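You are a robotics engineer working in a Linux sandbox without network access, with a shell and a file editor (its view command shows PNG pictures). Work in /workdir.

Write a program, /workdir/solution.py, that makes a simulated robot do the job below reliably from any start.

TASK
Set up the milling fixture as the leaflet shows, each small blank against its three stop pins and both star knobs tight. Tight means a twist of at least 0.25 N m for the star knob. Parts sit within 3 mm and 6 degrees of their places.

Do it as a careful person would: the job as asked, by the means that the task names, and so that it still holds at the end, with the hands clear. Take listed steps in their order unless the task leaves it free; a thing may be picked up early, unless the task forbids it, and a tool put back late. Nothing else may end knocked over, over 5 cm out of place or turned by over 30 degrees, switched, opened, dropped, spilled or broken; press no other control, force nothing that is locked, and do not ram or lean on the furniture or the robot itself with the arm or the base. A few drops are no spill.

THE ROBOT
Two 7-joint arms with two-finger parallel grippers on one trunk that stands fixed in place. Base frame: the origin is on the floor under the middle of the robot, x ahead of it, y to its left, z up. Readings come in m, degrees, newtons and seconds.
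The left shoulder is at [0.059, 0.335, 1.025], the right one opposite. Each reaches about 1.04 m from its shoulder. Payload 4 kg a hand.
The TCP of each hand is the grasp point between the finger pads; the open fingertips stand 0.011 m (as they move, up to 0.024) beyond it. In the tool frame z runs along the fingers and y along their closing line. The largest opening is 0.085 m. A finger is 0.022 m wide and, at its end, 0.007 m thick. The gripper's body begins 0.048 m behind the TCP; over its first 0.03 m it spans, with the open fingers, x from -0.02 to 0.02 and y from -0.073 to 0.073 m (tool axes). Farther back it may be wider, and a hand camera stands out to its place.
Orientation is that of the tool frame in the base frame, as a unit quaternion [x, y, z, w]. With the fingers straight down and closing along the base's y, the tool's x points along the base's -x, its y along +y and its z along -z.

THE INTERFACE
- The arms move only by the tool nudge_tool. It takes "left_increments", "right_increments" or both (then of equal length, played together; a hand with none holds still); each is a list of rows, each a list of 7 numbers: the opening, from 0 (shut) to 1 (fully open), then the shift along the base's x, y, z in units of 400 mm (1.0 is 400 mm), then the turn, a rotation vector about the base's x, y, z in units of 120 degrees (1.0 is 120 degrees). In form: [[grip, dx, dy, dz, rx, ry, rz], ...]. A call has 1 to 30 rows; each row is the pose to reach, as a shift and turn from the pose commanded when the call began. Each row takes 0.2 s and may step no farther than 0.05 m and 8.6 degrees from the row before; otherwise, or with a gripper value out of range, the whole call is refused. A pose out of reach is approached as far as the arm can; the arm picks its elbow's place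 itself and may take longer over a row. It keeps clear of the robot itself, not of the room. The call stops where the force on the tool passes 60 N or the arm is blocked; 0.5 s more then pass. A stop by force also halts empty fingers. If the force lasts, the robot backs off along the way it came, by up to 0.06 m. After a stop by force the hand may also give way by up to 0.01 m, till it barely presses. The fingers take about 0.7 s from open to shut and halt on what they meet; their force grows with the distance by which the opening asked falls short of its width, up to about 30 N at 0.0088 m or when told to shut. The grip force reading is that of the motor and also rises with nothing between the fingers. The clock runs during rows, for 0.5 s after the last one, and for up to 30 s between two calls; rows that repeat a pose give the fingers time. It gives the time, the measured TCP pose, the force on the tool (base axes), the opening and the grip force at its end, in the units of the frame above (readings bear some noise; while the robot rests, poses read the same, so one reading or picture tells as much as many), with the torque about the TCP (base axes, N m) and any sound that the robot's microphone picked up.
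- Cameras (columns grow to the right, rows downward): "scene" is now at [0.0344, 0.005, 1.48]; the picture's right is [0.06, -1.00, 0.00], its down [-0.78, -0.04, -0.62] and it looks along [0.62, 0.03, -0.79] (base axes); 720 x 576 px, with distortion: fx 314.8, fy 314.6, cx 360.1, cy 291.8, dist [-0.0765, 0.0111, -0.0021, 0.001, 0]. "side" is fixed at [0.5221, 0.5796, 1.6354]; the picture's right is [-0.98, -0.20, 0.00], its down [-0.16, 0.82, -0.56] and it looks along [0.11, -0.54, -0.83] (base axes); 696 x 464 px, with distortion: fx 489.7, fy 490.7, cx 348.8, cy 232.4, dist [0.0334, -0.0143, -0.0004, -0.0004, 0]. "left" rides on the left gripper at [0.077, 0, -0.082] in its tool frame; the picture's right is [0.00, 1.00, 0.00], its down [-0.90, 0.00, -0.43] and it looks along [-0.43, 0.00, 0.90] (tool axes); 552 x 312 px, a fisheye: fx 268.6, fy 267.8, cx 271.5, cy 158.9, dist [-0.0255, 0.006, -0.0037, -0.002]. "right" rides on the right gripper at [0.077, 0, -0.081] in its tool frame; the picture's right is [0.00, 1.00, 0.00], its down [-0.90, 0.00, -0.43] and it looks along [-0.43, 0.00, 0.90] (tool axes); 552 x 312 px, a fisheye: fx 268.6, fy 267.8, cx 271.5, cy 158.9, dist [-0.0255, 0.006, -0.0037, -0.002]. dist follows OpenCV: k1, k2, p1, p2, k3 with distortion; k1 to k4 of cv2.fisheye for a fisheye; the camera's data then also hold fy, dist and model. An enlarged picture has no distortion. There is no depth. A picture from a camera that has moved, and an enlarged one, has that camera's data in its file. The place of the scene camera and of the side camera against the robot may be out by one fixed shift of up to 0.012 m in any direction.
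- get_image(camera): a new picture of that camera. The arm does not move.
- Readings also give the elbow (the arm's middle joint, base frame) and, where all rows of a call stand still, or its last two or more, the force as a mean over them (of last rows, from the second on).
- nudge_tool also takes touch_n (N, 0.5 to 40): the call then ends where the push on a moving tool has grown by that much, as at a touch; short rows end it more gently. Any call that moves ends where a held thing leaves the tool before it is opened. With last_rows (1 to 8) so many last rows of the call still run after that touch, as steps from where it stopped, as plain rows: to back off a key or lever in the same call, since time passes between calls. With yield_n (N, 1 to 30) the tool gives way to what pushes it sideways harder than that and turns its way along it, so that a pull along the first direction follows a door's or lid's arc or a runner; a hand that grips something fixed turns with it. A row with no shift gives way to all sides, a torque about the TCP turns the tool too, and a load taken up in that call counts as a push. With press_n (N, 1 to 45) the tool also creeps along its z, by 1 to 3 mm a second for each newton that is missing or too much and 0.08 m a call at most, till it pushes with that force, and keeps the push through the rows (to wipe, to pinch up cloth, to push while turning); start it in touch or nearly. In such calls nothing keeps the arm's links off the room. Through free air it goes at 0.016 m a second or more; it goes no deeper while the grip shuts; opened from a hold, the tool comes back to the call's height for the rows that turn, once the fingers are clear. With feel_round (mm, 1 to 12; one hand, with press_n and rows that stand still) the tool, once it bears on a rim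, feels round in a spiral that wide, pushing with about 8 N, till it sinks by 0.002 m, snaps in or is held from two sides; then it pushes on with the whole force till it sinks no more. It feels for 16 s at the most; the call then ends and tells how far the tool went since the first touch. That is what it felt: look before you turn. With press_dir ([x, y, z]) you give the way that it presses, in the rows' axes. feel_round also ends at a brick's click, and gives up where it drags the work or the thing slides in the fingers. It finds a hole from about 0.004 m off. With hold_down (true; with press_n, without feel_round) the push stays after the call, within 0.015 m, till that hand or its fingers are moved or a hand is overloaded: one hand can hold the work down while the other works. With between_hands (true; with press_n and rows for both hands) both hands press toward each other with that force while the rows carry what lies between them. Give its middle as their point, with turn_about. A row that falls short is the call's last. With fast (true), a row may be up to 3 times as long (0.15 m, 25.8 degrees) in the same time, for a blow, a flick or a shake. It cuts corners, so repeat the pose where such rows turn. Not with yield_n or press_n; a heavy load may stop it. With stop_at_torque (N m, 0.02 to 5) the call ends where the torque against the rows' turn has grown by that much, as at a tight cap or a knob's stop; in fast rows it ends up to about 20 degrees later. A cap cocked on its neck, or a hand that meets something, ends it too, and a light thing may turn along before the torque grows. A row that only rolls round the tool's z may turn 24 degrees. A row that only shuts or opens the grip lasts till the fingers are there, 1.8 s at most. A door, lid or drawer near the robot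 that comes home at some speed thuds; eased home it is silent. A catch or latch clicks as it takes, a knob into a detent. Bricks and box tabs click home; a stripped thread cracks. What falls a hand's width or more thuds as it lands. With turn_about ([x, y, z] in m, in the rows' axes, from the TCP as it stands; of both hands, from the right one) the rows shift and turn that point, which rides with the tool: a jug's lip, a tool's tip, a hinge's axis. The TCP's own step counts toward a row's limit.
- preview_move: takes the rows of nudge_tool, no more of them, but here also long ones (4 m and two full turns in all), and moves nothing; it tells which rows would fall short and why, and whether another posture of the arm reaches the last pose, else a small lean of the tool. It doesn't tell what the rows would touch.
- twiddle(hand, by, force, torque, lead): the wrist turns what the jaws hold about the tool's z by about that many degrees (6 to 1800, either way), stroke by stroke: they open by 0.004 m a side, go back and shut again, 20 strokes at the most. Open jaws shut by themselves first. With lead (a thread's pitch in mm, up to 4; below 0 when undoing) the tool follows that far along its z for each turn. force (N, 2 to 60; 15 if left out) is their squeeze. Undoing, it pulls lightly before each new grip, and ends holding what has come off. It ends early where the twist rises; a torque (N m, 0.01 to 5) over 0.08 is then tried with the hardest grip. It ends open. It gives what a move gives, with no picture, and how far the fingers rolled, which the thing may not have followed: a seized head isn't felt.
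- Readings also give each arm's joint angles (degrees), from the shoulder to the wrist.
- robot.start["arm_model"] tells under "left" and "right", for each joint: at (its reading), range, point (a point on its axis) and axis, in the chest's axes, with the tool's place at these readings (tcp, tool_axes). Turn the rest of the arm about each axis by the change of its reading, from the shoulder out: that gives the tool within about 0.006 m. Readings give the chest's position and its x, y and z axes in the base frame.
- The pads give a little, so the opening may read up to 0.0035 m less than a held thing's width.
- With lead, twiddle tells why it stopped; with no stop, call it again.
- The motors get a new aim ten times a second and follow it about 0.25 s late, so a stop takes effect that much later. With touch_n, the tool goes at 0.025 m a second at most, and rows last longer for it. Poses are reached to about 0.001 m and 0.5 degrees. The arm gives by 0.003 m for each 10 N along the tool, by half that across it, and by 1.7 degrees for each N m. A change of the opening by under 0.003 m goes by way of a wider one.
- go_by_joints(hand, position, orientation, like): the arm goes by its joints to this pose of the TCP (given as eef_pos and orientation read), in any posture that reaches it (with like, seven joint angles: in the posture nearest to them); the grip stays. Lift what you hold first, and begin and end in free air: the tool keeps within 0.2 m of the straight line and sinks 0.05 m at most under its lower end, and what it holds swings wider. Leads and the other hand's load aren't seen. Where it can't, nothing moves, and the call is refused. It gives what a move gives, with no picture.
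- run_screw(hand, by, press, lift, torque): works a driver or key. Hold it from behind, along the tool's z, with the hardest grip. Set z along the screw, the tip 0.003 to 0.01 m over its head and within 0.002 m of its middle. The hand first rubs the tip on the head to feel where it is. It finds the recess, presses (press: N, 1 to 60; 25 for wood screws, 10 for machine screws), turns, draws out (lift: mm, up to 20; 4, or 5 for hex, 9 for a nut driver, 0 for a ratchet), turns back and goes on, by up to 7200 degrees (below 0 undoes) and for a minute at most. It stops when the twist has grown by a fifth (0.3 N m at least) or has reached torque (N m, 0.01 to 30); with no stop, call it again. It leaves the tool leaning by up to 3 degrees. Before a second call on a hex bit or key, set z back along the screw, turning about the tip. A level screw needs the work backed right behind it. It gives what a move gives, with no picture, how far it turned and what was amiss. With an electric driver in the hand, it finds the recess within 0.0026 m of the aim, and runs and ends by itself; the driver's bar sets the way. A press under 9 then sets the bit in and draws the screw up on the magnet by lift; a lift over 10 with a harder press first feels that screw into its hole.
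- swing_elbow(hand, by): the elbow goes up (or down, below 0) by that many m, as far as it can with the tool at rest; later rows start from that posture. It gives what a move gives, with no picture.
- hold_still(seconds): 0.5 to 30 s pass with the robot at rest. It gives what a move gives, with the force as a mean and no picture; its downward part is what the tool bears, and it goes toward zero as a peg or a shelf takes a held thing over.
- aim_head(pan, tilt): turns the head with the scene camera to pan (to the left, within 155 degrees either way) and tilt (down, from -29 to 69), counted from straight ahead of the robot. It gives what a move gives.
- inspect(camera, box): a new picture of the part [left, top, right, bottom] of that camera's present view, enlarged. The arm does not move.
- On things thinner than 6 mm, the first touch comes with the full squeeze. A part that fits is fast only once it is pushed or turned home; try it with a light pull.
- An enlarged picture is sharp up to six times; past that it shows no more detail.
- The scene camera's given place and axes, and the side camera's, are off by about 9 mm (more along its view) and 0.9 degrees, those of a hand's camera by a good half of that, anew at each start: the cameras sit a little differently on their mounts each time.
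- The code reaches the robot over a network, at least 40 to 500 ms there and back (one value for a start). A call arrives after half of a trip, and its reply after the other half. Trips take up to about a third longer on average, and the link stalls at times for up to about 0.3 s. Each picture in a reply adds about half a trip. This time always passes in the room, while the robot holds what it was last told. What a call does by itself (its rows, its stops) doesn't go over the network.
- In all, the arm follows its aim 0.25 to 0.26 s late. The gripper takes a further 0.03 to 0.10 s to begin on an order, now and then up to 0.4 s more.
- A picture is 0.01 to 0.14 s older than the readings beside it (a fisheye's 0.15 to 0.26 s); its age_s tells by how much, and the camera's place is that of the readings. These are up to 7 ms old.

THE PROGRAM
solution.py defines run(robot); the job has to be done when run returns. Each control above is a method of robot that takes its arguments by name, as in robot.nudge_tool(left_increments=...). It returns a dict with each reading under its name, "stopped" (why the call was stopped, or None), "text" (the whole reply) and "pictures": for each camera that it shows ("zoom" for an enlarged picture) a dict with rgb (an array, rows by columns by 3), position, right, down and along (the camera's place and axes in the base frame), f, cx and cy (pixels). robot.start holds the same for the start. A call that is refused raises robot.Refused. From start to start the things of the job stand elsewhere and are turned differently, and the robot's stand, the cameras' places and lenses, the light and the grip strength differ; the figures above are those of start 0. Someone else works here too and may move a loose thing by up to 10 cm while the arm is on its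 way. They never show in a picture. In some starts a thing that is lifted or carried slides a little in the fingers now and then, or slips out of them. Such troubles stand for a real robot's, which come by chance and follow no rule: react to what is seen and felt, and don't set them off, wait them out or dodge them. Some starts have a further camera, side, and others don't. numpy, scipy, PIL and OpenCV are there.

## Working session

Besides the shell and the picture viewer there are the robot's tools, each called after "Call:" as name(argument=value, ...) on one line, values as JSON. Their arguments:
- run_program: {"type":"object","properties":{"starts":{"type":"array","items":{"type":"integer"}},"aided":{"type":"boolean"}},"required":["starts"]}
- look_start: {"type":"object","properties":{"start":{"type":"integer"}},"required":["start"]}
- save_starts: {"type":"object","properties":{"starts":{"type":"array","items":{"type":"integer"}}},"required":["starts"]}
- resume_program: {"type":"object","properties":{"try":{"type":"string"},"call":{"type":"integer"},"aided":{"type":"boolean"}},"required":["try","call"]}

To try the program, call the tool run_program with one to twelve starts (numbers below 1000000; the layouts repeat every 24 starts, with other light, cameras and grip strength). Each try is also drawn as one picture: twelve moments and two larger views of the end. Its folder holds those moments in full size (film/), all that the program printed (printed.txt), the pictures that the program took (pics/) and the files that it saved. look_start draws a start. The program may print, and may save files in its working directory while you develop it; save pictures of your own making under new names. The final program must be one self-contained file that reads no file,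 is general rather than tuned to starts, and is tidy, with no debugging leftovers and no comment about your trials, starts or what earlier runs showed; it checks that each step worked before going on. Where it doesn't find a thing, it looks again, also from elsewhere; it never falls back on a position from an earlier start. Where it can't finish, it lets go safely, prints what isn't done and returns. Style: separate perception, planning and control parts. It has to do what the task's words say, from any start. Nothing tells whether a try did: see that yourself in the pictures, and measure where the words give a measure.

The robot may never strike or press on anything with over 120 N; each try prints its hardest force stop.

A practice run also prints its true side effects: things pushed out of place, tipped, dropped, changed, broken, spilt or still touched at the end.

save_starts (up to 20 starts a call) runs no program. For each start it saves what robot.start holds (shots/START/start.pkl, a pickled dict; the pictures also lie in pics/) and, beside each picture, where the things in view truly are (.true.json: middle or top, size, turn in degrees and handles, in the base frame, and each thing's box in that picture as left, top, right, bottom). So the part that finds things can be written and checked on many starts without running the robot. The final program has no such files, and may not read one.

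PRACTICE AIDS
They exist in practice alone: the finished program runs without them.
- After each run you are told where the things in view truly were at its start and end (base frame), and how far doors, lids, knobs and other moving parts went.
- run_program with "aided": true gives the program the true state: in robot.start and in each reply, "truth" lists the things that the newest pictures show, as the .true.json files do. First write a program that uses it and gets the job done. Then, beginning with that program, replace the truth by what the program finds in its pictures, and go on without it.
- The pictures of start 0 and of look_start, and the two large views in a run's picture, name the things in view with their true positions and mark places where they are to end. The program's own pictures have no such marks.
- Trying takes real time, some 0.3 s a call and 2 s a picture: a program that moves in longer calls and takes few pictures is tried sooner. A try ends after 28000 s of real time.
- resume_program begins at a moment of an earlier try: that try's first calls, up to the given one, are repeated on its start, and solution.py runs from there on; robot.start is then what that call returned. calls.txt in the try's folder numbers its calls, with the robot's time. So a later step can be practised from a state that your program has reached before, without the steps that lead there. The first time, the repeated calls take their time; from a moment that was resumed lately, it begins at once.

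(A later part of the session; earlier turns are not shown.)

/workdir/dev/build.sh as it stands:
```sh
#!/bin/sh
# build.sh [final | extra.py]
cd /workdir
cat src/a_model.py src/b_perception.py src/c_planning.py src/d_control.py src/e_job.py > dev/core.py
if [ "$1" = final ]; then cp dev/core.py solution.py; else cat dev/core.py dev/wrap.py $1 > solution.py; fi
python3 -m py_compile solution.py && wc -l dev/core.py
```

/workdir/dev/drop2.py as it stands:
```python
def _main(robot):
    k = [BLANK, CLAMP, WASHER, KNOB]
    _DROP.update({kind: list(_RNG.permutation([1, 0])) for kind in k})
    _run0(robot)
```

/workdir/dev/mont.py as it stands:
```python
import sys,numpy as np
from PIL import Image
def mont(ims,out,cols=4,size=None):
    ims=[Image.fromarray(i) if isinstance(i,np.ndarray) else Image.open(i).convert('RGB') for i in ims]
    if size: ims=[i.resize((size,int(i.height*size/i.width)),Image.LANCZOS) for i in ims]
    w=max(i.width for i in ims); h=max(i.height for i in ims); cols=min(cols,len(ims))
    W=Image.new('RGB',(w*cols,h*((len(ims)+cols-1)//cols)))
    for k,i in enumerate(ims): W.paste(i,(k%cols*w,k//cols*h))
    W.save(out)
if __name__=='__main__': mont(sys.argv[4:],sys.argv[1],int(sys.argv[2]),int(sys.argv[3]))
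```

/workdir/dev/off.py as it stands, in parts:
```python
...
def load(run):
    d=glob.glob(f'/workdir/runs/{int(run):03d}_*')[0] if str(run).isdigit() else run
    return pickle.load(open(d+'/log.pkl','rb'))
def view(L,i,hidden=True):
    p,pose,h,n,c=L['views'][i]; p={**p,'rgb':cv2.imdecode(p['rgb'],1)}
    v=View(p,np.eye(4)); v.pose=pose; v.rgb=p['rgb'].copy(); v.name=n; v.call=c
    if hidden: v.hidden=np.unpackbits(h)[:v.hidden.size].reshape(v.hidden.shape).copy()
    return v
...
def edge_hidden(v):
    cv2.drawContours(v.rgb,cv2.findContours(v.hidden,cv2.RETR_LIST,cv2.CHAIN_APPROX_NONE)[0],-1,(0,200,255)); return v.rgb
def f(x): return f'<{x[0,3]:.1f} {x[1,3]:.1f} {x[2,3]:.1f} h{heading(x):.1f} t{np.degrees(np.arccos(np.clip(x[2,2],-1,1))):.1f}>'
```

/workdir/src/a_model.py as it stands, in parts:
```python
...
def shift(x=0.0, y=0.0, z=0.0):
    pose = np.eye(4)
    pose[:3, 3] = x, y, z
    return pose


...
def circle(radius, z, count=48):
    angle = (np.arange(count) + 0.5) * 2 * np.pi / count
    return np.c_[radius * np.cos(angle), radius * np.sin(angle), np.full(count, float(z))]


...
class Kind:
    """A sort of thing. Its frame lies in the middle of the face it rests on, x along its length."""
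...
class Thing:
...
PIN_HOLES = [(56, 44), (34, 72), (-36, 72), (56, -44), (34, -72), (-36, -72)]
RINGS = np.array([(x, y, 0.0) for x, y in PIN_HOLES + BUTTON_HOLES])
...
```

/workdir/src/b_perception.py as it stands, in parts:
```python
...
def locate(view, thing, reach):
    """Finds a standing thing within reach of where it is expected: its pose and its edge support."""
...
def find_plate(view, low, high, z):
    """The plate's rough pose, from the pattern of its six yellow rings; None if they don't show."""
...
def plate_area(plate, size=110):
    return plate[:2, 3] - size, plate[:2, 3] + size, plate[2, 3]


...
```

```bash
cd /workdir/dev; cat fal.py; cat off.py; ./build.sh; time python3 fal.py 019_start5:21,28,92 018_start5:38,122 018_start2:65; nproc
```

```text
"""fal.py RUN [k ...]: close views of fallen pegs with masks and fit"""
from off import *
import re
known={k.name:k for k in vars(core).values() if isinstance(k,Kind)}
def unpack(items): return [Thing(known.get(n) or Kind(n,l,w,h,1),p) for n,l,w,h,p in items]
O=[]
for a in sys.argv[1:]:
    r,_,ks=a.partition(':'); d='/workdir/runs/'+r; L=load(d); T=open(d+'/trace.txt').read()
    for m in re.finditer(r'= locate_fallen \(view(\d+).*?\) ([a-z ]+) \[(.*?)\]',T):
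        i=int(m[1])
        if ks and str(i) not in ks.split(','): continue
        kind=AS_FALLEN[known[m[2]]]; p=np.array(m[3].split(),float); vs=[view(L,i+k) for k in range(3 if int(r[:3])<19 else 4)]
        c=[c for c in L['snap'] if c<=vs[0].call]; things=fixture_things(L['plate'])+(sum([unpack(x) for x in L['snap'][max(c)].values()],[]) if c else [])
        core._dbg=[]; mini=core.minimize
        def mm(*a,**k): x=mini(*a,**k); core._dbg.append(x.fun); return x
        pm=core.colour_masks; M=[]
        def pp(v,*a): x=pm(v,*a); M.extend(zip(v,x)); return x
        core.minimize=mm; core.colour_masks=pp; peg=locate_fallen(vs,kind,p,things)[0]; core.minimize=mini; core.colour_masks=pm
        print(r,i,peg and f(peg.pose),np.array(core._dbg))
        for v,mask in M:
            edge_hidden(v); cv2.drawContours(v.rgb,cv2.findContours(np.uint8(mask),0,1)[0],-1,(255,0,0),2)
            for s in kind.solids if peg else []: cv2.polylines(v.rgb,[cv2.convexHull(np.int32(v.project(apply(peg.pose,s))))],True,(0,255,0),2)
            cv2.putText(v.rgb,str(i),(5,50),0,2,(255,255,0),3); O.append(v.rgb)
mont(O,'/tmp/m0.png',8 if len(O)>12 else 4,200 if len(O)>12 else 330)
"""offline helpers"""
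import sys,glob,pickle; sys.path.insert(0,'/workdir/dev')
import core; from core import *
from mont import mont
np.set_printoptions(precision=2,suppress=True,linewidth=200)
def load(run):
    d=glob.glob(f'/workdir/runs/{int(run):03d}_*')[0] if str(run).isdigit() else run
    return pickle.load(open(d+'/log.pkl','rb'))
def view(L,i,hidden=True):
    p,pose,h,n,c=L['views'][i]; p={**p,'rgb':cv2.imdecode(p['rgb'],1)}
    v=View(p,np.eye(4)); v.pose=pose; v.rgb=p['rgb'].copy(); v.name=n; v.call=c
    if hidden: v.hidden=np.unpackbits(h)[:v.hidden.size].reshape(v.hidden.shape).copy()
    return v
def draw(v,things,col=(255,0,255),r=0):
    for t in things:
        if t.kind.hull is None: pts=rounded_box(t.kind.length,t.kind.width,1,0); cv2.polylines(v.rgb,[np.round(v.project(apply(t.pose,pts))).astype('i4')],True,(0,255,255)); continue
        for u in v.project(apply(t.pose,outline(v,t.kind,t.pose)[0])): cv2.circle(v.rgb,tuple(np.round(u).astype(int).tolist()),r,col,-1)
    return v.rgb
def edge_hidden(v):
    cv2.drawContours(v.rgb,cv2.findContours(v.hidden,cv2.RETR_LIST,cv2.CHAIN_APPROX_NONE)[0],-1,(0,200,255)); return v.rgb
def f(x): return f'<{x[0,3]:.1f} {x[1,3]:.1f} {x[2,3]:.1f} h{heading(x):.1f} t{np.degrees(np.arccos(np.clip(x[2,2],-1,1))):.1f}>'
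1786 dev/core.py
019_start5 21 <596.8 112.0 751.8 h-175.3 t180.0> [0.2  0.18 0.2  0.2  0.2  0.2  0.18 0.2 ]
019_start5 28 <570.8 439.3 748.3 h13.4 t90.0> [0.15 0.19 0.15 0.15 0.15 0.26 0.35 0.39]
019_start5 92 <690.6 -26.7 771.3 h50.3 t90.0> [0.08 0.12 0.14 0.11 0.11 0.65 0.81 0.11]
018_start5 38 <721.9 93.8 764.7 h14.8 t0.0> [0.13 0.13 0.14 0.19 0.13 0.13 0.18 0.18]
018_start5 122 <687.7 -33.6 765.4 h83.1 t0.0> [0.36 0.68 0.36 0.68 0.35 0.36 0.68 0.7 ]
018_start2 65 <783.7 113.0 771.1 h-111.1 t90.0> [0.19 0.13 0.19 0.13 0.14 0.61 0.72 0.19]
2
real	0m6.494s
user	0m6.029s
sys	0m0.378s
```

View /tmp/m0.png

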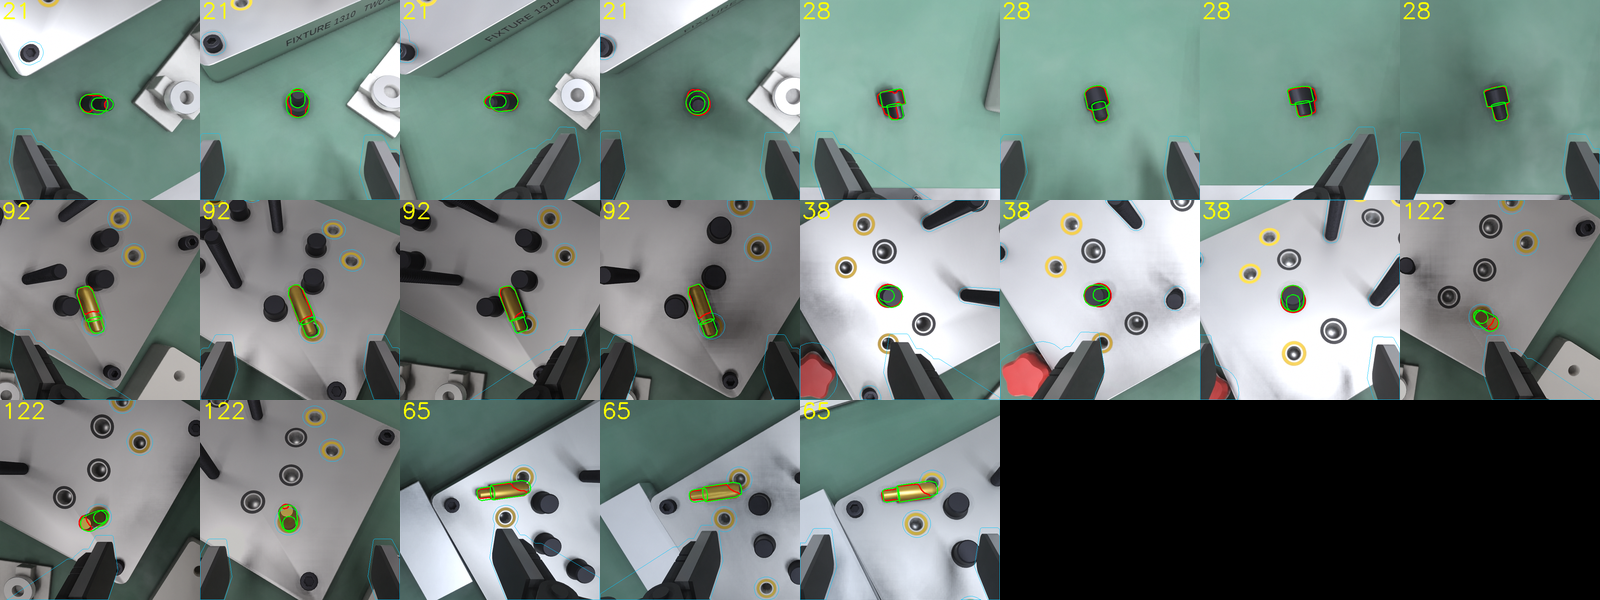

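```bash
cd /workdir; grep -h "= locate_fallen" runs/019_start5/trace.txt runs/018_start5/trace.txt runs/018_start2/trace.txt | cut -c1-200
```

```text
  = locate_fallen (view21, view22, view23, view24) rest button [599.7 112.3 748.3] [50] -> rest button<596.9 112.1 751.8 h-174.0 t0.0> 0.5s
  = locate_fallen (view28, view29, view30, view31) rest button [574.1 440.6 748.3] [50] -> rest button<570.9 439.5 745.5 h14.9 t90.0> 0.6s
  = locate_fallen (view35, view36, view37, view38) rest button [578.5 440.8 748.3] [50] -> rest button<574.3 439.1 748.3 h14.6 t90.0> 0.5s
  = locate_fallen (view47, view48, view49, view50) rest button [612.2 339.  766.9] [50] -> rest button<610.9 337.0 766.6 h50.3 t90.0> 0.5s
  = locate_fallen (view54, view55, view56, view57) rest button [568.4 441.  748.3] [50] -> rest button<572.6 439.5 748.3 h105.1 t90.0> 0.6s
  = locate_fallen (view66, view67, view68, view69) rest button [649.9 210.2 748.3] [50] -> rest button<648.4 209.3 751.8 h-177.4 t0.0> 0.6s
  = locate_fallen (view73, view74, view75, view76) rest button [569.4 439.2 748.3] [50] -> rest button<565.9 438.0 748.3 h17.0 t90.0> 0.5s
  = locate_fallen (view92, view93, view94, view95) stop pin [701.4 -14.  771.5] [50] -> stop pin<690.4 -26.5 771.3 h49.4 t90.0> 0.8s
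  = locate_fallen (view99, view100, view101, view102) stop pin [570.9 449.4 746.3] [50] -> stop pin<574.2 439.6 746.3 h-74.4 t90.0> 0.6s
  = locate_fallen (view20, view21, view22) rest button [729.5  53.9 773.3] [50] -> rest button<731.7 43.5 770.2 h121.4 t90.0> 0.4s
  = locate_fallen (view26, view27, view28) rest button [740.   79.6 773.3] [50] -> rest button<740.5 79.6 773.9 h82.5 t0.0> 0.3s
  = locate_fallen (view32, view33, view34) rest button [570.9 455.3 748.1] [50] -> rest button<570.8 455.0 748.1 h-86.4 t90.0> 0.3s
  = locate_fallen (view38, view39, view40) rest button [718.6  93.2 773.3] [50] -> rest button<721.8 93.8 772.6 h-8.5 t0.0> 0.3s
  = locate_fallen (view44, view45, view46) rest button [572.7 449.8 748.1] [50] -> rest button<572.5 446.9 748.1 h87.2 t90.0> 0.4s
  = locate_fallen (view50, view51, view52) rest button [566.8 386.4 748.1] [50] -> rest button<562.7 383.3 748.1 h-141.3 t90.0> 0.3s
  = locate_fallen (view56, view57, view58) rest button [718.4  93.3 773.3] [50] -> rest button<721.8 93.9 772.6 h-3.3 t0.0> 0.3s
  = locate_fallen (view62, view63, view64) rest button [572.  449.5 748.1] [50] -> rest button<572.0 446.2 748.1 h-89.3 t90.0> 0.4s
  = locate_fallen (view68, view69, view70) rest button [718.6  93.2 773.3] [50] -> rest button<721.8 93.8 772.7 h-10.2 t0.0> 0.3s
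  = locate_fallen (view74, view75, view76) rest button [574.7 449.2 748.1] [50] -> rest button<574.8 446.2 748.1 h90.7 t90.0> 0.4s
  = locate_fallen (view80, view81, view82) rest button [718.3  93.3 773.3] [50] -> rest button<721.8 93.8 772.9 h-2.4 t0.0> 0.3s
  = locate_fallen (view86, view87, view88) rest button [573.1 449.5 748.1] [50] -> rest button<573.4 446.6 748.1 h90.3 t90.0> 0.4s
  = locate_fallen (view92, view93, view94) rest button [718.3  93.3 773.3] [50] -> rest button<721.8 94.0 773.0 h-6.4 t0.0> 0.3s
  = locate_fallen (view104, view105, view106) stop pin [692.8  94.5 771.3] [49] -> stop pin<689.8 87.1 771.1 h74.8 t90.0> 0.3s
  = locate_fallen (view110, view111, view112) stop pin [757.6 188.1 746.1] [49] -> stop pin<754.5 178.3 746.1 h75.4 t90.0> 0.3s
  = locate_fallen (view116, view117, view118) stop pin [583.1 477.7 746.1] [49] -> stop pin<574.3 475.0 746.1 h15.0 t90.0> 0.3s
  = locate_fallen (view122, view123, view124) stop pin [703.7 -32.6 771.3] [49] -> None 0.3s
  = locate_fallen (view125, view126, view127) stop pin [1042.6  456.2  746.1] [49] -> None 0.4s
  = locate_fallen (view130, view131, view132) stop pin [1044.4  456.4  746.6] [49] -> None 0.4s
  = locate_fallen (view135, view136, view137) stop pin [698.6 -40.2 771.5] [49] -> None 0.4s
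  = locate_fallen (view139, view140, view141) stop pin [694.7 -20.9 771.5] [49] -> None 0.4s
  = locate_fallen (view144, view145, view146) stop pin [960.4 -51.4 819.3] [49] -> None 0.5s
  = locate_fallen (view153, view154, view155) stop pin [779.9 -87.7 746.1] [48] -> stop pin<788.6 -88.5 746.1 h-1.7 t90.0> 0.4s
  = locate_fallen (view160, view161, view162) stop pin [780.  -87.6 746.1] [48] -> stop pin<788.6 -88.8 746.1 h178.3 t90.0> 0.5s
  = locate_fallen (view166, view167, view168) stop pin [780.  -87.6 746.1] [48] -> stop pin<788.5 -88.7 746.1 h177.7 t90.0> 0.5s
  = locate_fallen (view172, view173, view174) stop pin [779.9 -87.6 746.1] [48] -> stop pin<788.6 -88.5 746.1 h178.9 t90.0> 0.4s
  = locate_fallen (view178, view179, view180) stop pin [779.8 -87.6 746.1] [48] -> stop pin<788.6 -88.8 746.1 h178.6 t90.0> 0.4s
  = locate_fallen (view184, view185, view186) stop pin [780.  -87.6 746.1] [48] -> stop pin<788.5 -88.7 746.1 h178.4 t90.0> 0.4s
  = locate_fallen (view190, view191, view192) stop pin [779.9 -87.6 746.1] [48] -> stop pin<788.9 -88.6 746.1 h178.4 t90.0> 0.4s
  = locate_fallen (view196, view197, view198) stop pin [779.9 -87.6 746.1] [48] -> stop pin<788.7 -88.6 746.1 h178.3 t90.0> 0.4s
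  = locate_fallen (view202, view203, view204) stop pin [779.9 -87.6 746.1] [48] -> stop pin<788.6 -88.5 748.7 h179.0 t90.0> 0.4s
  = locate_fallen (view16, view17, view18) rest button [627.  295.8 766.9] [49] -> rest button<629.0 296.6 758.4 h-167.9 t0.0> 0.3s
  = locate_fallen (view23, view24, view25) rest button [627.  295.8 766.9] [48] -> rest button<628.8 296.3 758.6 h-162.4 t0.0> 0.3s
  = locate_fallen (view30, view31, view32) rest button [627.  295.7 766.9] [48] -> rest button<628.8 296.6 758.8 h-169.1 t0.0> 0.3s
  = locate_fallen (view37, view38, view39) rest button [626.8 295.7 766.9] [48] -> rest button<628.7 296.4 758.8 h-146.1 t0.0> 0.3s
  = locate_fallen (view46, view47, view48) rest button [619.5 341.1 766.9] [50] -> rest button<621.5 342.2 758.9 h-152.4 t0.0> 0.3s
  = locate_fallen (view54, view55, view56) rest button [632.9 251.2 766.9] [51] -> rest button<634.8 251.5 758.7 h-163.2 t0.0> 0.3s
  = locate_fallen (view65, view66, view67) stop pin [781.9 109.  771.4] [51] -> stop pin<783.9 113.2 771.1 h-112.0 t90.0> 0.4s
  = locate_fallen (view71, view72, view73) stop pin [781.9 109.1 771.4] [51] -> stop pin<783.9 113.1 771.1 h-112.0 t90.0> 0.4s
  = locate_fallen (view77, view78, view79) stop pin [781.9 109.1 771.4] [51] -> stop pin<784.0 113.2 771.1 h67.6 t90.0> 0.3s
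  = locate_fallen (view83, view84, view85) stop pin [781.8 108.9 771.4] [51] -> stop pin<783.7 113.2 771.1 h-111.7 t90.0> 0.3s
  = locate_fallen (view89, view90, view91) stop pin [781.9 109.1 771.4] [51] -> stop pin<783.8 113.3 771.1 h-111.4 t90.0> 0.4s
  = locate_fallen (view95, view96, view97) stop pin [781.9 109.  771.4] [51] -> stop pin<783.9 113.2 771.1 h-112.0 t90.0> 0.3s
  = locate_fallen (view101, view102, view103) stop pin [782.  109.1 771.4] [51] -> stop pin<783.8 113.3 771.1 h68.2 t90.0> 0.3s
  = locate_fallen (view107, view108, view109) stop pin [781.8 108.9 771.4] [51] -> stop pin<784.0 113.3 771.1 h-112.0 t90.0> 0.3s
  = locate_fallen (view113, view114, view115) stop pin [781.9 109.  771.4] [51] -> stop pin<783.9 113.0 771.1 h-112.4 t90.0> 0.3s
  = locate_fallen (view119, view120, view121) stop pin [781.9 109.  771.4] [51] -> stop pin<783.7 113.2 771.1 h-111.4 t90.0> 0.3s
  = locate_fallen (view125, view126, view127) stop pin [781.9 109.  771.4] [51] -> stop pin<784.0 113.2 771.1 h-112.1 t90.0> 0.3s
  = locate_fallen (view131, view132, view133) stop pin [781.9 109.1 771.4] [51] -> stop pin<783.9 113.3 771.1 h-111.7 t90.0> 0.3s
  = locate_fallen (view137, view138, view139) stop pin [781.9 109.1 771.4] [51] -> stop pin<784.0 113.3 771.1 h68.1 t90.0> 0.3s
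```

```bash
cd /workdir/dev; ./build.sh dev/drop2.py; cat ev.py; cat p.sh
```

```text
1786 dev/core.py
"""ev.py RUN... : compact story of the troubles"""
import sys,re
for r in sys.argv[1:]:
    print('=====',r); call=0; last=None; seen=set(); pend=[]
    def out(s):
        global last
        if s!=last: print(call,s)
        last=s
    for l in open(f'/workdir/runs/{r}/trace.txt'):
        l=l.strip(); m=re.match(r'(\d+) t',l)
        if m:
            call=int(m[1])
            if 'feel_round' in l: out('feel '+l[l.index('<'):][:260])
            continue
        rd=lambda s:re.sub(r'(\d)\.\d+',r'\1',s).replace('rest button','B').replace('stop pin','P')
        if l.startswith('## DROP'): out('DROP')
        elif l.startswith('!! advance') or 'Error' in l: out(l[11:])
        elif l.startswith('= find_flat'): out(l[:20]+l.split('->')[1])
        elif l.startswith('= locate_fallen'):
            res=l.split('-> ')[1].rsplit(' ',1)[0].replace(', 0.',' m'); v=re.search(r'view(\d+)',l); sp=rd(re.search(r'\[.*?\]',l)[0])
            if not v: continue
            key=re.sub(r'\d\b','',sp+rd(res))
            if key not in seen: out(f'v{v[1]} '+(sp if res=='None' else '')+rd(res))
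            seen.add(key)
        elif l.startswith(('= plan_rescue','= plan_sweep')):
            m=re.search(r"Transfer\('(\w).*?<.*?>, <.* h(\S+) t(\S+)>, (\S+), (<.*?>), (\S+),",l)
            if m: out(f'   {l[7:12]} {m[1]} gh{m[2]} gt{m[3]} w{m[4]} {rd(m[5])} c{m[6]}')
            elif 'sweep' in l: out('   no plan')
#!/bin/sh
awk -v a=$2 -v b=$3 '/^[0-9]+ t/{c=$1} c>=a&&c<=b' /workdir/runs/$1/trace.txt | grep -v '^>> [lpbt]\|^!! [ra]\|settled\|search_peg\|snapshot' | sed "s/{'touch_n': \([0-9.]*\)}/tn\1/; s/{'press_n': \([0-9.]*\)[^}]*}/pr\1/; s/ t[0-9.]* \([lr]\) / \1/; s/  */ /g; s/rest button/B/g; s/stop pin/P/g" | cut -c1-${4:-210}; echo
```

Call:
run_program(starts=[24,25,26,29,30,33], aided=true)

```text
start 24: the program ran to its end; ended at 120 s after 68 calls; force stops 0; side effects: none; picture: runs/021_start24/film.png
truly, at the start (base frame, m): rest button middle [0.57, 0.342, 0.759], turned -76.0 degrees; rest button middle [0.581, 0.297, 0.759], turned -76.0 degrees; rest button middle [0.592, 0.253, 0.759], turned -76.0 degrees; rest button middle [0.614, 0.353, 0.759], turned -76.0 degrees; rest button middle [0.625, 0.308, 0.759], turned -76.0 degrees; rest button middle [0.636, 0.264, 0.759], turned -76.0 degrees; stop pin middle [0.548, -0.147, 0.767], turned -81.0 degrees; stop pin middle [0.555, -0.193, 0.767], turned -81.0 degrees; stop pin middle [0.563, -0.238, 0.767], turned -81.0 degrees; stop pin middle [0.594, -0.14, 0.767], turned -81.0 degrees; stop pin middle [0.601, -0.185, 0.767], turned -81.0 degrees; stop pin middle [0.608, -0.231, 0.767], turned -81.0 degrees; small blank middle [0.802, 0.229, 0.75], turned -87.0 degrees; bridge clamp middle [0.843, 0.314, 0.747], turned 28.0 degrees; thick washer middle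 [0.569, 0.07, 0.754], turned -105.0 degrees; small blank middle [0.742, -0.128, 0.75], turned -92.0 degrees
truly, at the end (base frame, m): rest button middle [0.57, 0.342, 0.759], turned -76.0 degrees; rest button middle [0.581, 0.297, 0.759], turned -76.0 degrees; rest button middle [0.592, 0.253, 0.759], turned -76.0 degrees; rest button middle [0.614, 0.353, 0.759], turned -76.0 degrees; rest button middle [0.625, 0.308, 0.759], turned -76.0 degrees; rest button middle [0.636, 0.264, 0.759], turned -76.0 degrees; stop pin middle [0.548, -0.147, 0.767], turned -81.0 degrees; stop pin middle [0.555, -0.193, 0.767], turned -81.0 degrees; stop pin middle [0.563, -0.238, 0.767], turned -81.0 degrees; stop pin middle [0.594, -0.14, 0.767], turned -81.0 degrees; stop pin middle [0.601, -0.185, 0.767], turned -81.0 degrees; stop pin middle [0.608, -0.231, 0.767], turned -81.0 degrees; small blank middle [0.802, 0.229, 0.75], turned -87.0 degrees; bridge clamp middle [0.843, 0.314, 0.747], turned 28.0 degrees; thick washer middle [0.569, 0.07, 0.754], turned -105.0 degrees; small blank middle [0.742, -0.128, 0.75], turned -92.0 degrees
Stopped, as the right camera could not measure the plate. Not fitted: 6 x rest button, 6 x stop pin, 2 x small blank, 2 x bridge clamp, 2 x thick washer, 2 x star knob
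real 101s cpu 11s

start 25: the program ran to its end; ended at 1256 s after 628 calls; force stops 0; side effects: none; picture: runs/021_start25/film.png
truly, at the start (base frame, m): rest button middle [0.583, 0.357, 0.759], turned -94.0 degrees; rest button middle [0.579, 0.311, 0.759], turned -94.0 degrees; rest button middle [0.576, 0.265, 0.759], turned -94.0 degrees; rest button middle [0.629, 0.353, 0.759], turned -94.0 degrees; rest button middle [0.625, 0.308, 0.759], turned -94.0 degrees; rest button middle [0.622, 0.262, 0.759], turned -94.0 degrees; stop pin middle [0.562, -0.176, 0.767], turned -80.0 degrees; stop pin middle [0.57, -0.221, 0.767], turned -80.0 degrees; stop pin middle [0.578, -0.267, 0.767], turned -80.0 degrees; stop pin middle [0.607, -0.168, 0.767], turned -80.0 degrees; stop pin middle [0.615, -0.213, 0.767], turned -80.0 degrees; stop pin middle [0.624, -0.259, 0.767], turned -80.0 degrees; small blank middle [0.726, 0.21, 0.75], turned -88.0 degrees; bridge clamp middle [0.753, 0.302, 0.747], turned 25.0 degrees; thick washer middle [0.568, 0.083, 0.754], turned -102.0 degrees; small blank middle [0.73, -0.174, 0.75], turned -96.0 degrees
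truly, at the end (base frame, m): rest button middle [0.689, 0.08, 0.765], turned -105.0 degrees; rest button middle [0.723, -0.014, 0.764], turned -76.0 degrees; rest button middle [0.755, 0.08, 0.764], turned -121.0 degrees; rest button middle [0.723, 0.094, 0.765], turned -121.0 degrees; rest button middle [0.755, 0.0, 0.764], turned -73.0 degrees; rest button middle [0.689, 0.0, 0.765], turned -75.0 degrees; stop pin middle [0.759, 0.113, 0.773], turned -44.0 degrees; stop pin middle [0.782, -0.004, 0.773], turned -61.0 degrees; stop pin middle [0.759, -0.033, 0.773], turned -86.0 degrees; stop pin middle [0.689, -0.033, 0.773], turned 18.0 degrees; stop pin middle [0.781, 0.084, 0.773], turned -47.0 degrees; stop pin middle [0.689, 0.113, 0.773], turned -45.0 degrees; small blank middle [0.725, 0.085, 0.786], turned -90.0 degrees; bridge clamp middle [0.757, 0.039, 0.803], turned -90.0 degrees; thick washer middle [0.723, 0.048, 0.766], turned 19.0 degrees; small blank middle [0.726, -0.005, 0.786], turned -90.0 degrees
Trying again, as a stop pin slipped out of the fingers.
Trying again, as a small blank slipped out of the fingers.
Trying again, as a bridge clamp slipped out of the fingers.
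Trying again, as a thick washer slipped out of the fingers.
Trying again, as the thick washer is not where it should be.
Trying again, as the thick washer is not where it should be.
Trying again, as the thick washer is not where it should be.
Trying again, as the thick washer is not where it should be.
Trying again, as the thick washer is not where it should be.
Trying again, as the thick washer is not where it should be.
Trying again, as the thick washer is not where it should be.
Trying again, as the thick washer is not where it should be.
Trying again, as the thick washer is not where it should be.
Trying again, as the thick washer is not where it should be.
Trying again, as the thick washer is not where it should be.
Trying again, as the thick washer is not where it should be.
Stopped, as a thick washer could not be fitted. Not fitted: 1 x thick washer, 2 x star knob
real 1160s cpu 235s

start 26: the program ran to its end; ended at 1091 s after 580 calls; force stops 0; side effects: none; picture: runs/021_start26/film.png
truly, at the start (base frame, m): rest button middle [0.577, 0.335, 0.759], turned -82.0 degrees; rest button middle [0.583, 0.29, 0.759], turned -82.0 degrees; rest button middle [0.59, 0.244, 0.759], turned -82.0 degrees; rest button middle [0.622, 0.342, 0.759], turned -82.0 degrees; rest button middle [0.629, 0.296, 0.759], turned -82.0 degrees; rest button middle [0.635, 0.251, 0.759], turned -82.0 degrees; stop pin middle [0.564, -0.178, 0.767], turned -76.0 degrees; stop pin middle [0.575, -0.223, 0.767], turned -76.0 degrees; stop pin middle [0.586, -0.268, 0.767], turned -76.0 degrees; stop pin middle [0.608, -0.167, 0.767], turned -76.0 degrees; stop pin middle [0.62, -0.212, 0.767], turned -76.0 degrees; stop pin middle [0.631, -0.256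, 0.767], turned -76.0 degrees; small blank middle [0.772, 0.183, 0.75], turned -91.0 degrees; bridge clamp middle [0.766, 0.341, 0.747], turned 30.0 degrees; thick washer middle [0.553, 0.047, 0.754], turned -92.0 degrees; small blank middle [0.773, -0.157, 0.75], turned -105.0 degrees
truly, at the end (base frame, m): rest button middle [0.723, 0.094, 0.765], turned -106.0 degrees; rest button middle [0.689, 0.0, 0.765], turned -58.0 degrees; rest button middle [0.755, 0.0, 0.765], turned -119.0 degrees; rest button middle [0.689, 0.08, 0.765], turned -90.0 degrees; rest button middle [0.755, 0.08, 0.765], turned -107.0 degrees; rest button middle [0.723, -0.014, 0.765], turned -60.0 degrees; stop pin middle [0.781, -0.004, 0.773], turned -56.0 degrees; stop pin middle [0.689, 0.113, 0.774], turned -44.0 degrees; stop pin middle [0.689, -0.032, 0.773], turned -34.0 degrees; stop pin middle [0.759, 0.113, 0.773], turned -34.0 degrees; stop pin middle [0.781, 0.084, 0.773], turned -46.0 degrees; stop pin middle [0.759, -0.032, 0.773], turned -80.0 degrees; small blank middle [0.718, 0.011, 0.785], turned -90.0 degrees; bridge clamp middle [0.766, 0.341, 0.747], turned 30.0 degrees; thick washer middle [0.553, 0.047, 0.754], turned -92.0 degrees; small blank middle [0.726, 0.086, 0.786], turned -90.0 degrees
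Trying again, as a small blank slipped out of the fingers.
Trying again, as no small blank lies where it can be taken.
Trying again, as no small blank lies where it can be taken.
Trying again, as no small blank lies where it can be taken.
Trying again, as no small blank lies where it can be taken.
Trying again, as no small blank lies where it can be taken.
Trying again, as no small blank lies where it can be taken.
Trying again, as no small blank lies where it can be taken.
Trying again, as no small blank lies where it can be taken.
Trying again, as no small blank lies where it can be taken.
Trying again, as no small blank lies where it can be taken.
Trying again, as no small blank lies where it can be taken.
Stopped, as a small blank could not be fitted. Not fitted: 1 x small blank, 2 x bridge clamp, 2 x thick washer, 2 x star knob
real 933s cpu 143s

start 29: the program ran to its end; ended at 1286 s after 702 calls; force stops 0; side effects: none; picture: runs/021_start29/film.png
truly, at the start (base frame, m): rest button middle [0.583, 0.333, 0.759], turned -103.0 degrees; rest button middle [0.573, 0.288, 0.759], turned -103.0 degrees; rest button middle [0.563, 0.244, 0.759], turned -103.0 degrees; rest button middle [0.628, 0.323, 0.759], turned -103.0 degrees; rest button middle [0.618, 0.278, 0.759], turned -103.0 degrees; rest button middle [0.608, 0.234, 0.759], turned -103.0 degrees; stop pin middle [0.643, -0.128, 0.767], turned -92.0 degrees; stop pin middle [0.642, -0.174, 0.767], turned -92.0 degrees; stop pin middle [0.64, -0.22, 0.767], turned -92.0 degrees; stop pin middle [0.689, -0.13, 0.767], turned -92.0 degrees; stop pin middle [0.688, -0.176, 0.767], turned -92.0 degrees; stop pin middle [0.686, -0.222, 0.767], turned -92.0 degrees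; small blank middle [0.862, 0.225, 0.75], turned -119.0 degrees; bridge clamp middle [0.721, 0.282, 0.747], turned 35.0 degrees; thick washer middle [0.57, 0.054, 0.754], turned -69.0 degrees; small blank middle [0.859, -0.148, 0.75], turned -118.0 degrees
truly, at the end (base frame, m): rest button middle [0.689, 0.0, 0.765], turned -88.0 degrees; rest button middle [0.689, 0.08, 0.765], turned -104.0 degrees; rest button middle [0.723, -0.014, 0.765], turned -83.0 degrees; rest button middle [0.755, 0.08, 0.765], turned -134.0 degrees; rest button middle [0.723, 0.094, 0.765], turned -120.0 degrees; rest button middle [0.755, 0.0, 0.765], turned -143.0 degrees; stop pin middle [0.781, 0.084, 0.773], turned -60.0 degrees; stop pin middle [0.759, -0.032, 0.773], turned -90.0 degrees; stop pin middle [0.781, -0.004, 0.773], turned -74.0 degrees; stop pin middle [0.759, 0.113, 0.773], turned -46.0 degrees; stop pin middle [0.689, 0.113, 0.773], turned -59.0 degrees; stop pin middle [0.689, -0.032, 0.773], turned -133.0 degrees; small blank middle [0.826, 0.241, 0.762], turned 43.0 degrees; bridge clamp middle [0.721, 0.282, 0.747], turned 35.0 degrees; thick washer middle [0.57, 0.054, 0.754], turned -69.0 degrees; small blank middle [0.725, 0.085, 0.786], turned -90.0 degrees
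Trying again, as a rest button slipped out of the fingers.
Trying again, as a rest button slipped out of the fingers.
Trying again, as a stop pin slipped out of the fingers.
Trying again, as a small blank slipped out of the fingers.
Trying again, as no small blank lies where it can be taken.
Trying again, as no small blank lies where it can be taken.
Trying again, as no small blank lies where it can be taken.
Trying again, as no small blank lies where it can be taken.
Trying again, as no small blank lies where it can be taken.
Trying again, as no small blank lies where it can be taken.
Trying again, as no small blank lies where it can be taken.
Trying again, as no small blank lies where it can be taken.
Trying again, as no small blank lies where it can be taken.
Trying again, as no small blank lies where it can be taken.
Trying again, as no small blank lies where it can be taken.
Trying again, as no small blank lies where it can be taken.
Stopped, as a small blank could not be fitted. Not fitted: 1 x small blank, 2 x bridge clamp, 2 x thick washer, 2 x star knob
real 1113s cpu 176s

start 30: the program ran to its end; ended at 1737 s after 747 calls; force stops 0; side effects: none; picture: runs/021_start30/film.png
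truly, at the start (base frame, m): rest button middle [0.611, 0.323, 0.759], turned -101.0 degrees; rest button middle [0.602, 0.278, 0.759], turned -101.0 degrees; rest button middle [0.593, 0.233, 0.759], turned -101.0 degrees; rest button middle [0.656, 0.314, 0.759], turned -101.0 degrees; rest button middle [0.647, 0.269, 0.759], turned -101.0 degrees; rest button middle [0.639, 0.224, 0.759], turned -101.0 degrees; stop pin middle [0.54, -0.139, 0.767], turned -88.0 degrees; stop pin middle [0.542, -0.185, 0.767], turned -88.0 degrees; stop pin middle [0.543, -0.231, 0.767], turned -88.0 degrees; stop pin middle [0.586, -0.138, 0.767], turned -88.0 degrees; stop pin middle [0.587, -0.184, 0.767], turned -88.0 degrees; stop pin middle [0.589, -0.23, 0.767], turned -88.0 degrees; small blank middle [0.794, 0.184, 0.75], turned -98.0 degrees; bridge clamp middle [0.853, 0.286, 0.747], turned 32.0 degrees; thick washer middle [0.585, 0.047, 0.754], turned -104.0 degrees; small blank middle [0.702, -0.149, 0.75], turned -110.0 degrees
truly, at the end (base frame, m): rest button middle [0.723, 0.094, 0.764], turned -146.0 degrees; rest button middle [0.755, 0.08, 0.764], turned -121.0 degrees; rest button middle [0.723, -0.014, 0.764], turned -149.0 degrees; rest button middle [0.689, 0.08, 0.765], turned -123.0 degrees; rest button middle [0.689, 0.0, 0.765], turned -75.0 degrees; rest button middle [0.755, 0.0, 0.764], turned -177.0 degrees; stop pin middle [0.759, 0.113, 0.773], turned -101.0 degrees; stop pin middle [0.689, 0.113, 0.773], turned -49.0 degrees; stop pin middle [0.759, -0.032, 0.773], turned -79.0 degrees; stop pin middle [0.782, -0.004, 0.773], turned -79.0 degrees; stop pin middle [0.781, 0.084, 0.773], turned -11.0 degrees; stop pin middle [0.689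, -0.032, 0.773], turned 35.0 degrees; small blank middle [0.726, -0.003, 0.786], turned -92.0 degrees; bridge clamp middle [0.757, 0.04, 0.803], turned -90.0 degrees; thick washer middle [0.757, 0.041, 0.812], turned -178.0 degrees; small blank middle [0.726, 0.085, 0.786], turned -90.0 degrees
Trying again, as a small blank slipped out of the fingers.
Trying again, as the small blank is not where it should be.
Trying again, as the small blank is not where it should be.
Trying again, as the small blank is not where it should be.
Trying again, as the small blank is not where it should be.
Trying again, as the small blank is not where it should be.
Trying again, as the small blank is not where it should be.
Trying again, as the small blank is not where it should be.
Trying again, as a bridge clamp slipped out of the fingers.
Trying again, as a thick washer slipped out of the fingers.
Trying again, as a star knob slipped out of the fingers.
Trying again, as the star knob is not where it should be.
The fixture is set up.
real 1390s cpu 131s

start 33: the program ran to its end; ended at 1042 s after 382 calls; force stops 0; side effects: none; picture: runs/021_start33/film.png
truly, at the start (base frame, m): rest button middle [0.554, 0.316, 0.759], turned -86.0 degrees; rest button middle [0.557, 0.27, 0.759], turned -86.0 degrees; rest button middle [0.56, 0.224, 0.759], turned -86.0 degrees; rest button middle [0.6, 0.319, 0.759], turned -86.0 degrees; rest button middle [0.603, 0.273, 0.759], turned -86.0 degrees; rest button middle [0.606, 0.228, 0.759], turned -86.0 degrees; stop pin middle [0.602, -0.202, 0.767], turned -66.0 degrees; stop pin middle [0.62, -0.244, 0.767], turned -66.0 degrees; stop pin middle [0.639, -0.287, 0.767], turned -66.0 degrees; stop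 pin middle [0.644, -0.184, 0.767], turned -66.0 degrees; stop pin middle [0.663, -0.226, 0.767], turned -66.0 degrees; stop pin middle [0.681, -0.268, 0.767], turned -66.0 degrees; small blank middle [0.754, 0.222, 0.75], turned -115.0 degrees; bridge clamp middle [0.715, 0.347, 0.747], turned 2.0 degrees; thick washer middle [0.609, 0.057, 0.754], turned -81.0 degrees; small blank middle [0.842, -0.167, 0.75], turned -98.0 degrees
truly, at the end (base frame, m): rest button middle [0.689, 0.08, 0.765], turned -105.0 degrees; rest button middle [0.689, 0.0, 0.765], turned -61.0 degrees; rest button middle [0.755, 0.0, 0.764], turned -118.0 degrees; rest button middle [0.723, 0.094, 0.765], turned -120.0 degrees; rest button middle [0.755, 0.08, 0.765], turned -106.0 degrees; rest button middle [0.723, -0.014, 0.764], turned -119.0 degrees; stop pin middle [0.687, -0.036, 0.778], turned 10.0 degrees; stop pin middle [0.782, 0.084, 0.773], turned -31.0 degrees; stop pin middle [0.759, -0.033, 0.773], turned -79.0 degrees; stop pin middle [0.759, 0.112, 0.773], turned -30.0 degrees; stop pin middle [0.689, 0.112, 0.773], turned -31.0 degrees; stop pin middle [0.782, -0.004, 0.774], turned -56.0 degrees; small blank middle [0.726, 0.084, 0.786], turned -90.0 degrees; bridge clamp middle [0.757, 0.039, 0.803], turned -90.0 degrees; thick washer middle [0.63, 0.022, 0.746], turned 125.0 degrees; small blank middle [0.727, -0.006, 0.786], turned -89.0 degrees
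Trying again, as a small blank slipped out of the fingers.
Trying again, as a bridge clamp slipped out of the fingers.
Trying again, as a thick washer slipped out of the fingers.
Trying again, as no thick washer lies where it can be taken.
Trying again, as no thick washer lies where it can be taken.
Trying again, as no thick washer lies where it can be taken.
Trying again, as no thick washer lies where it can be taken.
Trying again, as no thick washer lies where it can be taken.
Trying again, as no thick washer lies where it can be taken.
Trying again, as no thick washer lies where it can be taken.
Trying again, as no thick washer lies where it can be taken.
Trying again, as no thick washer lies where it can be taken.
Trying again, as no thick washer lies where it can be taken.
Trying again, as no thick washer lies where it can be taken.
Trying again, as no thick washer lies where it can be taken.
Stopped, as a thick washer could not be fitted. Not fitted: 1 x thick washer, 2 x star knob
real 1010s cpu 294s
```

```bash
cd /workdir/dev; grep -v "truth" ../runs/021_start24/trace.txt | cut -c1-170 | sed -n 1,70p | grep -v '^[0-9]* t' ; python3 - <<'E'
from off import *
L=load('../runs/021_start24'); print(len(L['views']))
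O=[]
for i in range(0,min(26,len(L['views']))):
    v=view(L,i); cv2.putText(v.rgb,str(i)+v.name[0],(5,50),0,2,(255,0,0),3); O.append(edge_hidden(v))
mont(O[2:14],'/tmp/m0.png',6,280)
E
```

```text
>> turn_hands_round
>> measure_plate
  = calibrate_hands [6] <726.1 34.0 765.0 h1.2 t0.0> -> (<726.0 40.1 765.6 h-0.0 t0.0>, {'left': '<-1.9 -1.6 -11.1 h-0.4 t0.3>'}) 0.0s
!! measure_plate Trouble the right camera could not measure the plate
>> report 
32
```

View /tmp/m0.png

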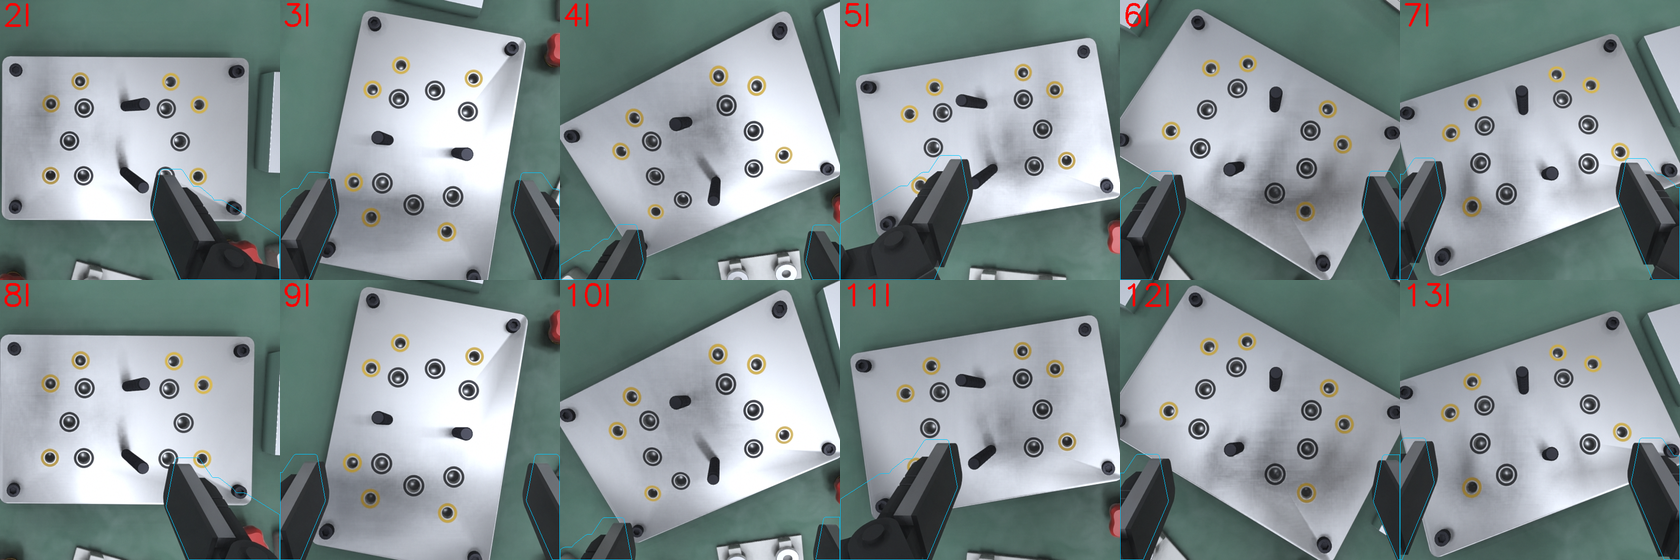

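```bash
cd /workdir/dev; cat > /tmp/t.py <<'E'
from off import *
L=load('../runs/021_start24')
rough=shift(726,40,765.6)
for i in list(range(2,8))+list(range(14,32)):
    v=view(L,i); p=find_plate(v,*plate_area(rough,140))
    s=[]
    if p is not None:
      for index, ring in enumerate(RINGS):
        radius, colour = (8.5, 'yellow') if index < len(PIN_HOLES) else (9.4, 'black')
        flat = Kind('ring', 2 * radius, 2 * radius, 0, radius, colour, period=0, hull=circle(radius, 0, 40))
        pose, support = locate(v, Thing(flat, p @ shift(*ring)), 4.0); s.append(support)
    print(i,p is not None and f(p),np.array(s))
E
PYTHONPATH=. python3 /tmp/t.py; grep -h "calibrate_hands" ../runs/0{15,19,20,21}*/trace.txt | grep right | sed 's/.*{//' | cut -c1-120
```

```text
'left': '<1.3 1.3 -0.0 h0.1 t0.8>', 'right': '<1.9 -2.0 10.0 h-0.2 t0.3>'}, 0.12) 0.1s
'left': '<-1.5 0.7 -5.5 h-0.0 t0.3>', 'right': '<3.1 -3.5 0.8 h0.1 t0.6>'}, 0.12) 0.1s
'left': '<0.4 1.0 -6.0 h0.1 t0.3>', 'right': '<-4.9 -4.3 -7.1 h-0.2 t0.2>'}, 0.14) 0.1s
'left': '<-3.1 -0.3 -1.7 h0.3 t0.1>', 'right': '<-0.5 -3.6 -5.0 h-0.7 t0.3>'}, 0.12) 0.0s
'left': '<0.2 2.4 0.8 h0.1 t0.1>', 'right': '<1.8 5.7 12.0 h0.4 t0.5>'}, 0.12) 0.1s
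'left': '<6.0 1.4 -5.6 h-0.3 t0.2>', 'right': '<0.4 -0.8 4.6 h-0.0 t0.5>'}, 0.13) 0.0s
'left': '<6.6 -4.8 -0.6 h0.1 t0.1>', 'right': '<-2.8 -1.0 -1.2 h0.0 t0.5>'}, 0.12) 0.1s
'left': '<4.2 -0.5 5.7 h0.4 t0.1>', 'right': '<3.0 1.4 1.8 h-0.1 t0.3>'}, 0.14) 0.0s
'left': '<0.7 1.8 -5.7 h0.1 t0.4>', 'right': '<-5.2 -4.4 -6.7 h-0.3 t0.2>'}) 0.0s
'left': '<-2.3 4.3 -4.8 h0.3 t0.5>', 'right': '<-0.3 -2.0 4.3 h0.3 t0.1>'}) 0.1s
'left': '<3.4 1.8 4.3 h-0.6 t0.7>', 'right': '<-1.3 -2.0 -6.2 h-0.0 t0.6>'}) 0.0s
'left': '<-5.5 -2.6 3.4 h-0.3 t0.3>', 'right': '<-0.6 2.8 -8.1 h0.4 t0.4>'}) 0.0s
'left': '<4.1 -0.9 5.9 h0.4 t0.1>', 'right': '<3.0 1.4 1.9 h-0.1 t0.2>'}) 0.1s
'left': '<-6.5 3.0 0.5 h0.3 t0.2>', 'right': '<-2.2 -4.9 -0.7 h0.1 t0.5>'}) 0.0s
'left': '<1.4 1.3 0.3 h0.1 t0.8>', 'right': '<2.0 -1.8 10.2 h-0.2 t0.3>'}) 0.1s
'left': '<-2.7 0.4 -6.4 h-0.2 t0.5>', 'right': '<-1.5 -1.8 6.8 h0.8 t0.4>'}) 0.1s
'left': '<6.2 1.5 -5.4 h-0.4 t0.2>', 'right': '<0.5 -1.0 4.7 h-0.1 t0.5>'}) 0.1s
'left': '<6.6 -5.0 -0.7 h0.1 t0.1>', 'right': '<-2.9 -1.2 -1.2 h0.1 t0.5>'}) 0.1s
'left': '<-2.5 -1.8 3.7 h0.1 t0.4>', 'right': '<3.5 5.4 3.7 h-0.4 t0.3>'}) 0.0s
'left': '<4.6 -2.0 10.1 h0.1 t0.3>', 'right': '<-0.2 4.7 -12.5 h0.2 t0.3>'}) 0.1s
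'left': '<2.4 1.4 -6.2 h0.0 t0.1>', 'right': '<-3.5 -2.3 -5.2 h-0.0 t0.3>'}) 0.1s
'left': '<-1.7 1.9 -0.5 h-0.4 t0.2>', 'right': '<-1.2 -1.6 -5.0 h-0.1 t0.8>'}) 0.1s
'left': '<5.8 -1.1 1.6 h0.4 t0.4>', 'right': '<2.0 -0.9 -9.2 h-0.1 t0.3>'}) 0.1s
'left': '<-4.1 -1.0 4.4 h-0.5 t0.8>', 'right': '<3.8 -1.2 2.2 h-0.2 t0.4>'}) 0.1sTraceback (most recent call last):
  File "/tmp/t.py", line 1, in <module>
    from off import *
  File "/workdir/dev/off.py", line 3, in <module>
    import core; from core import *
    ^^^^^^^^^^^
  File "/workdir/dev/core.py", line 15, in <module>
    import cv2
ModuleNotFoundError: No module named 'cv2'
```

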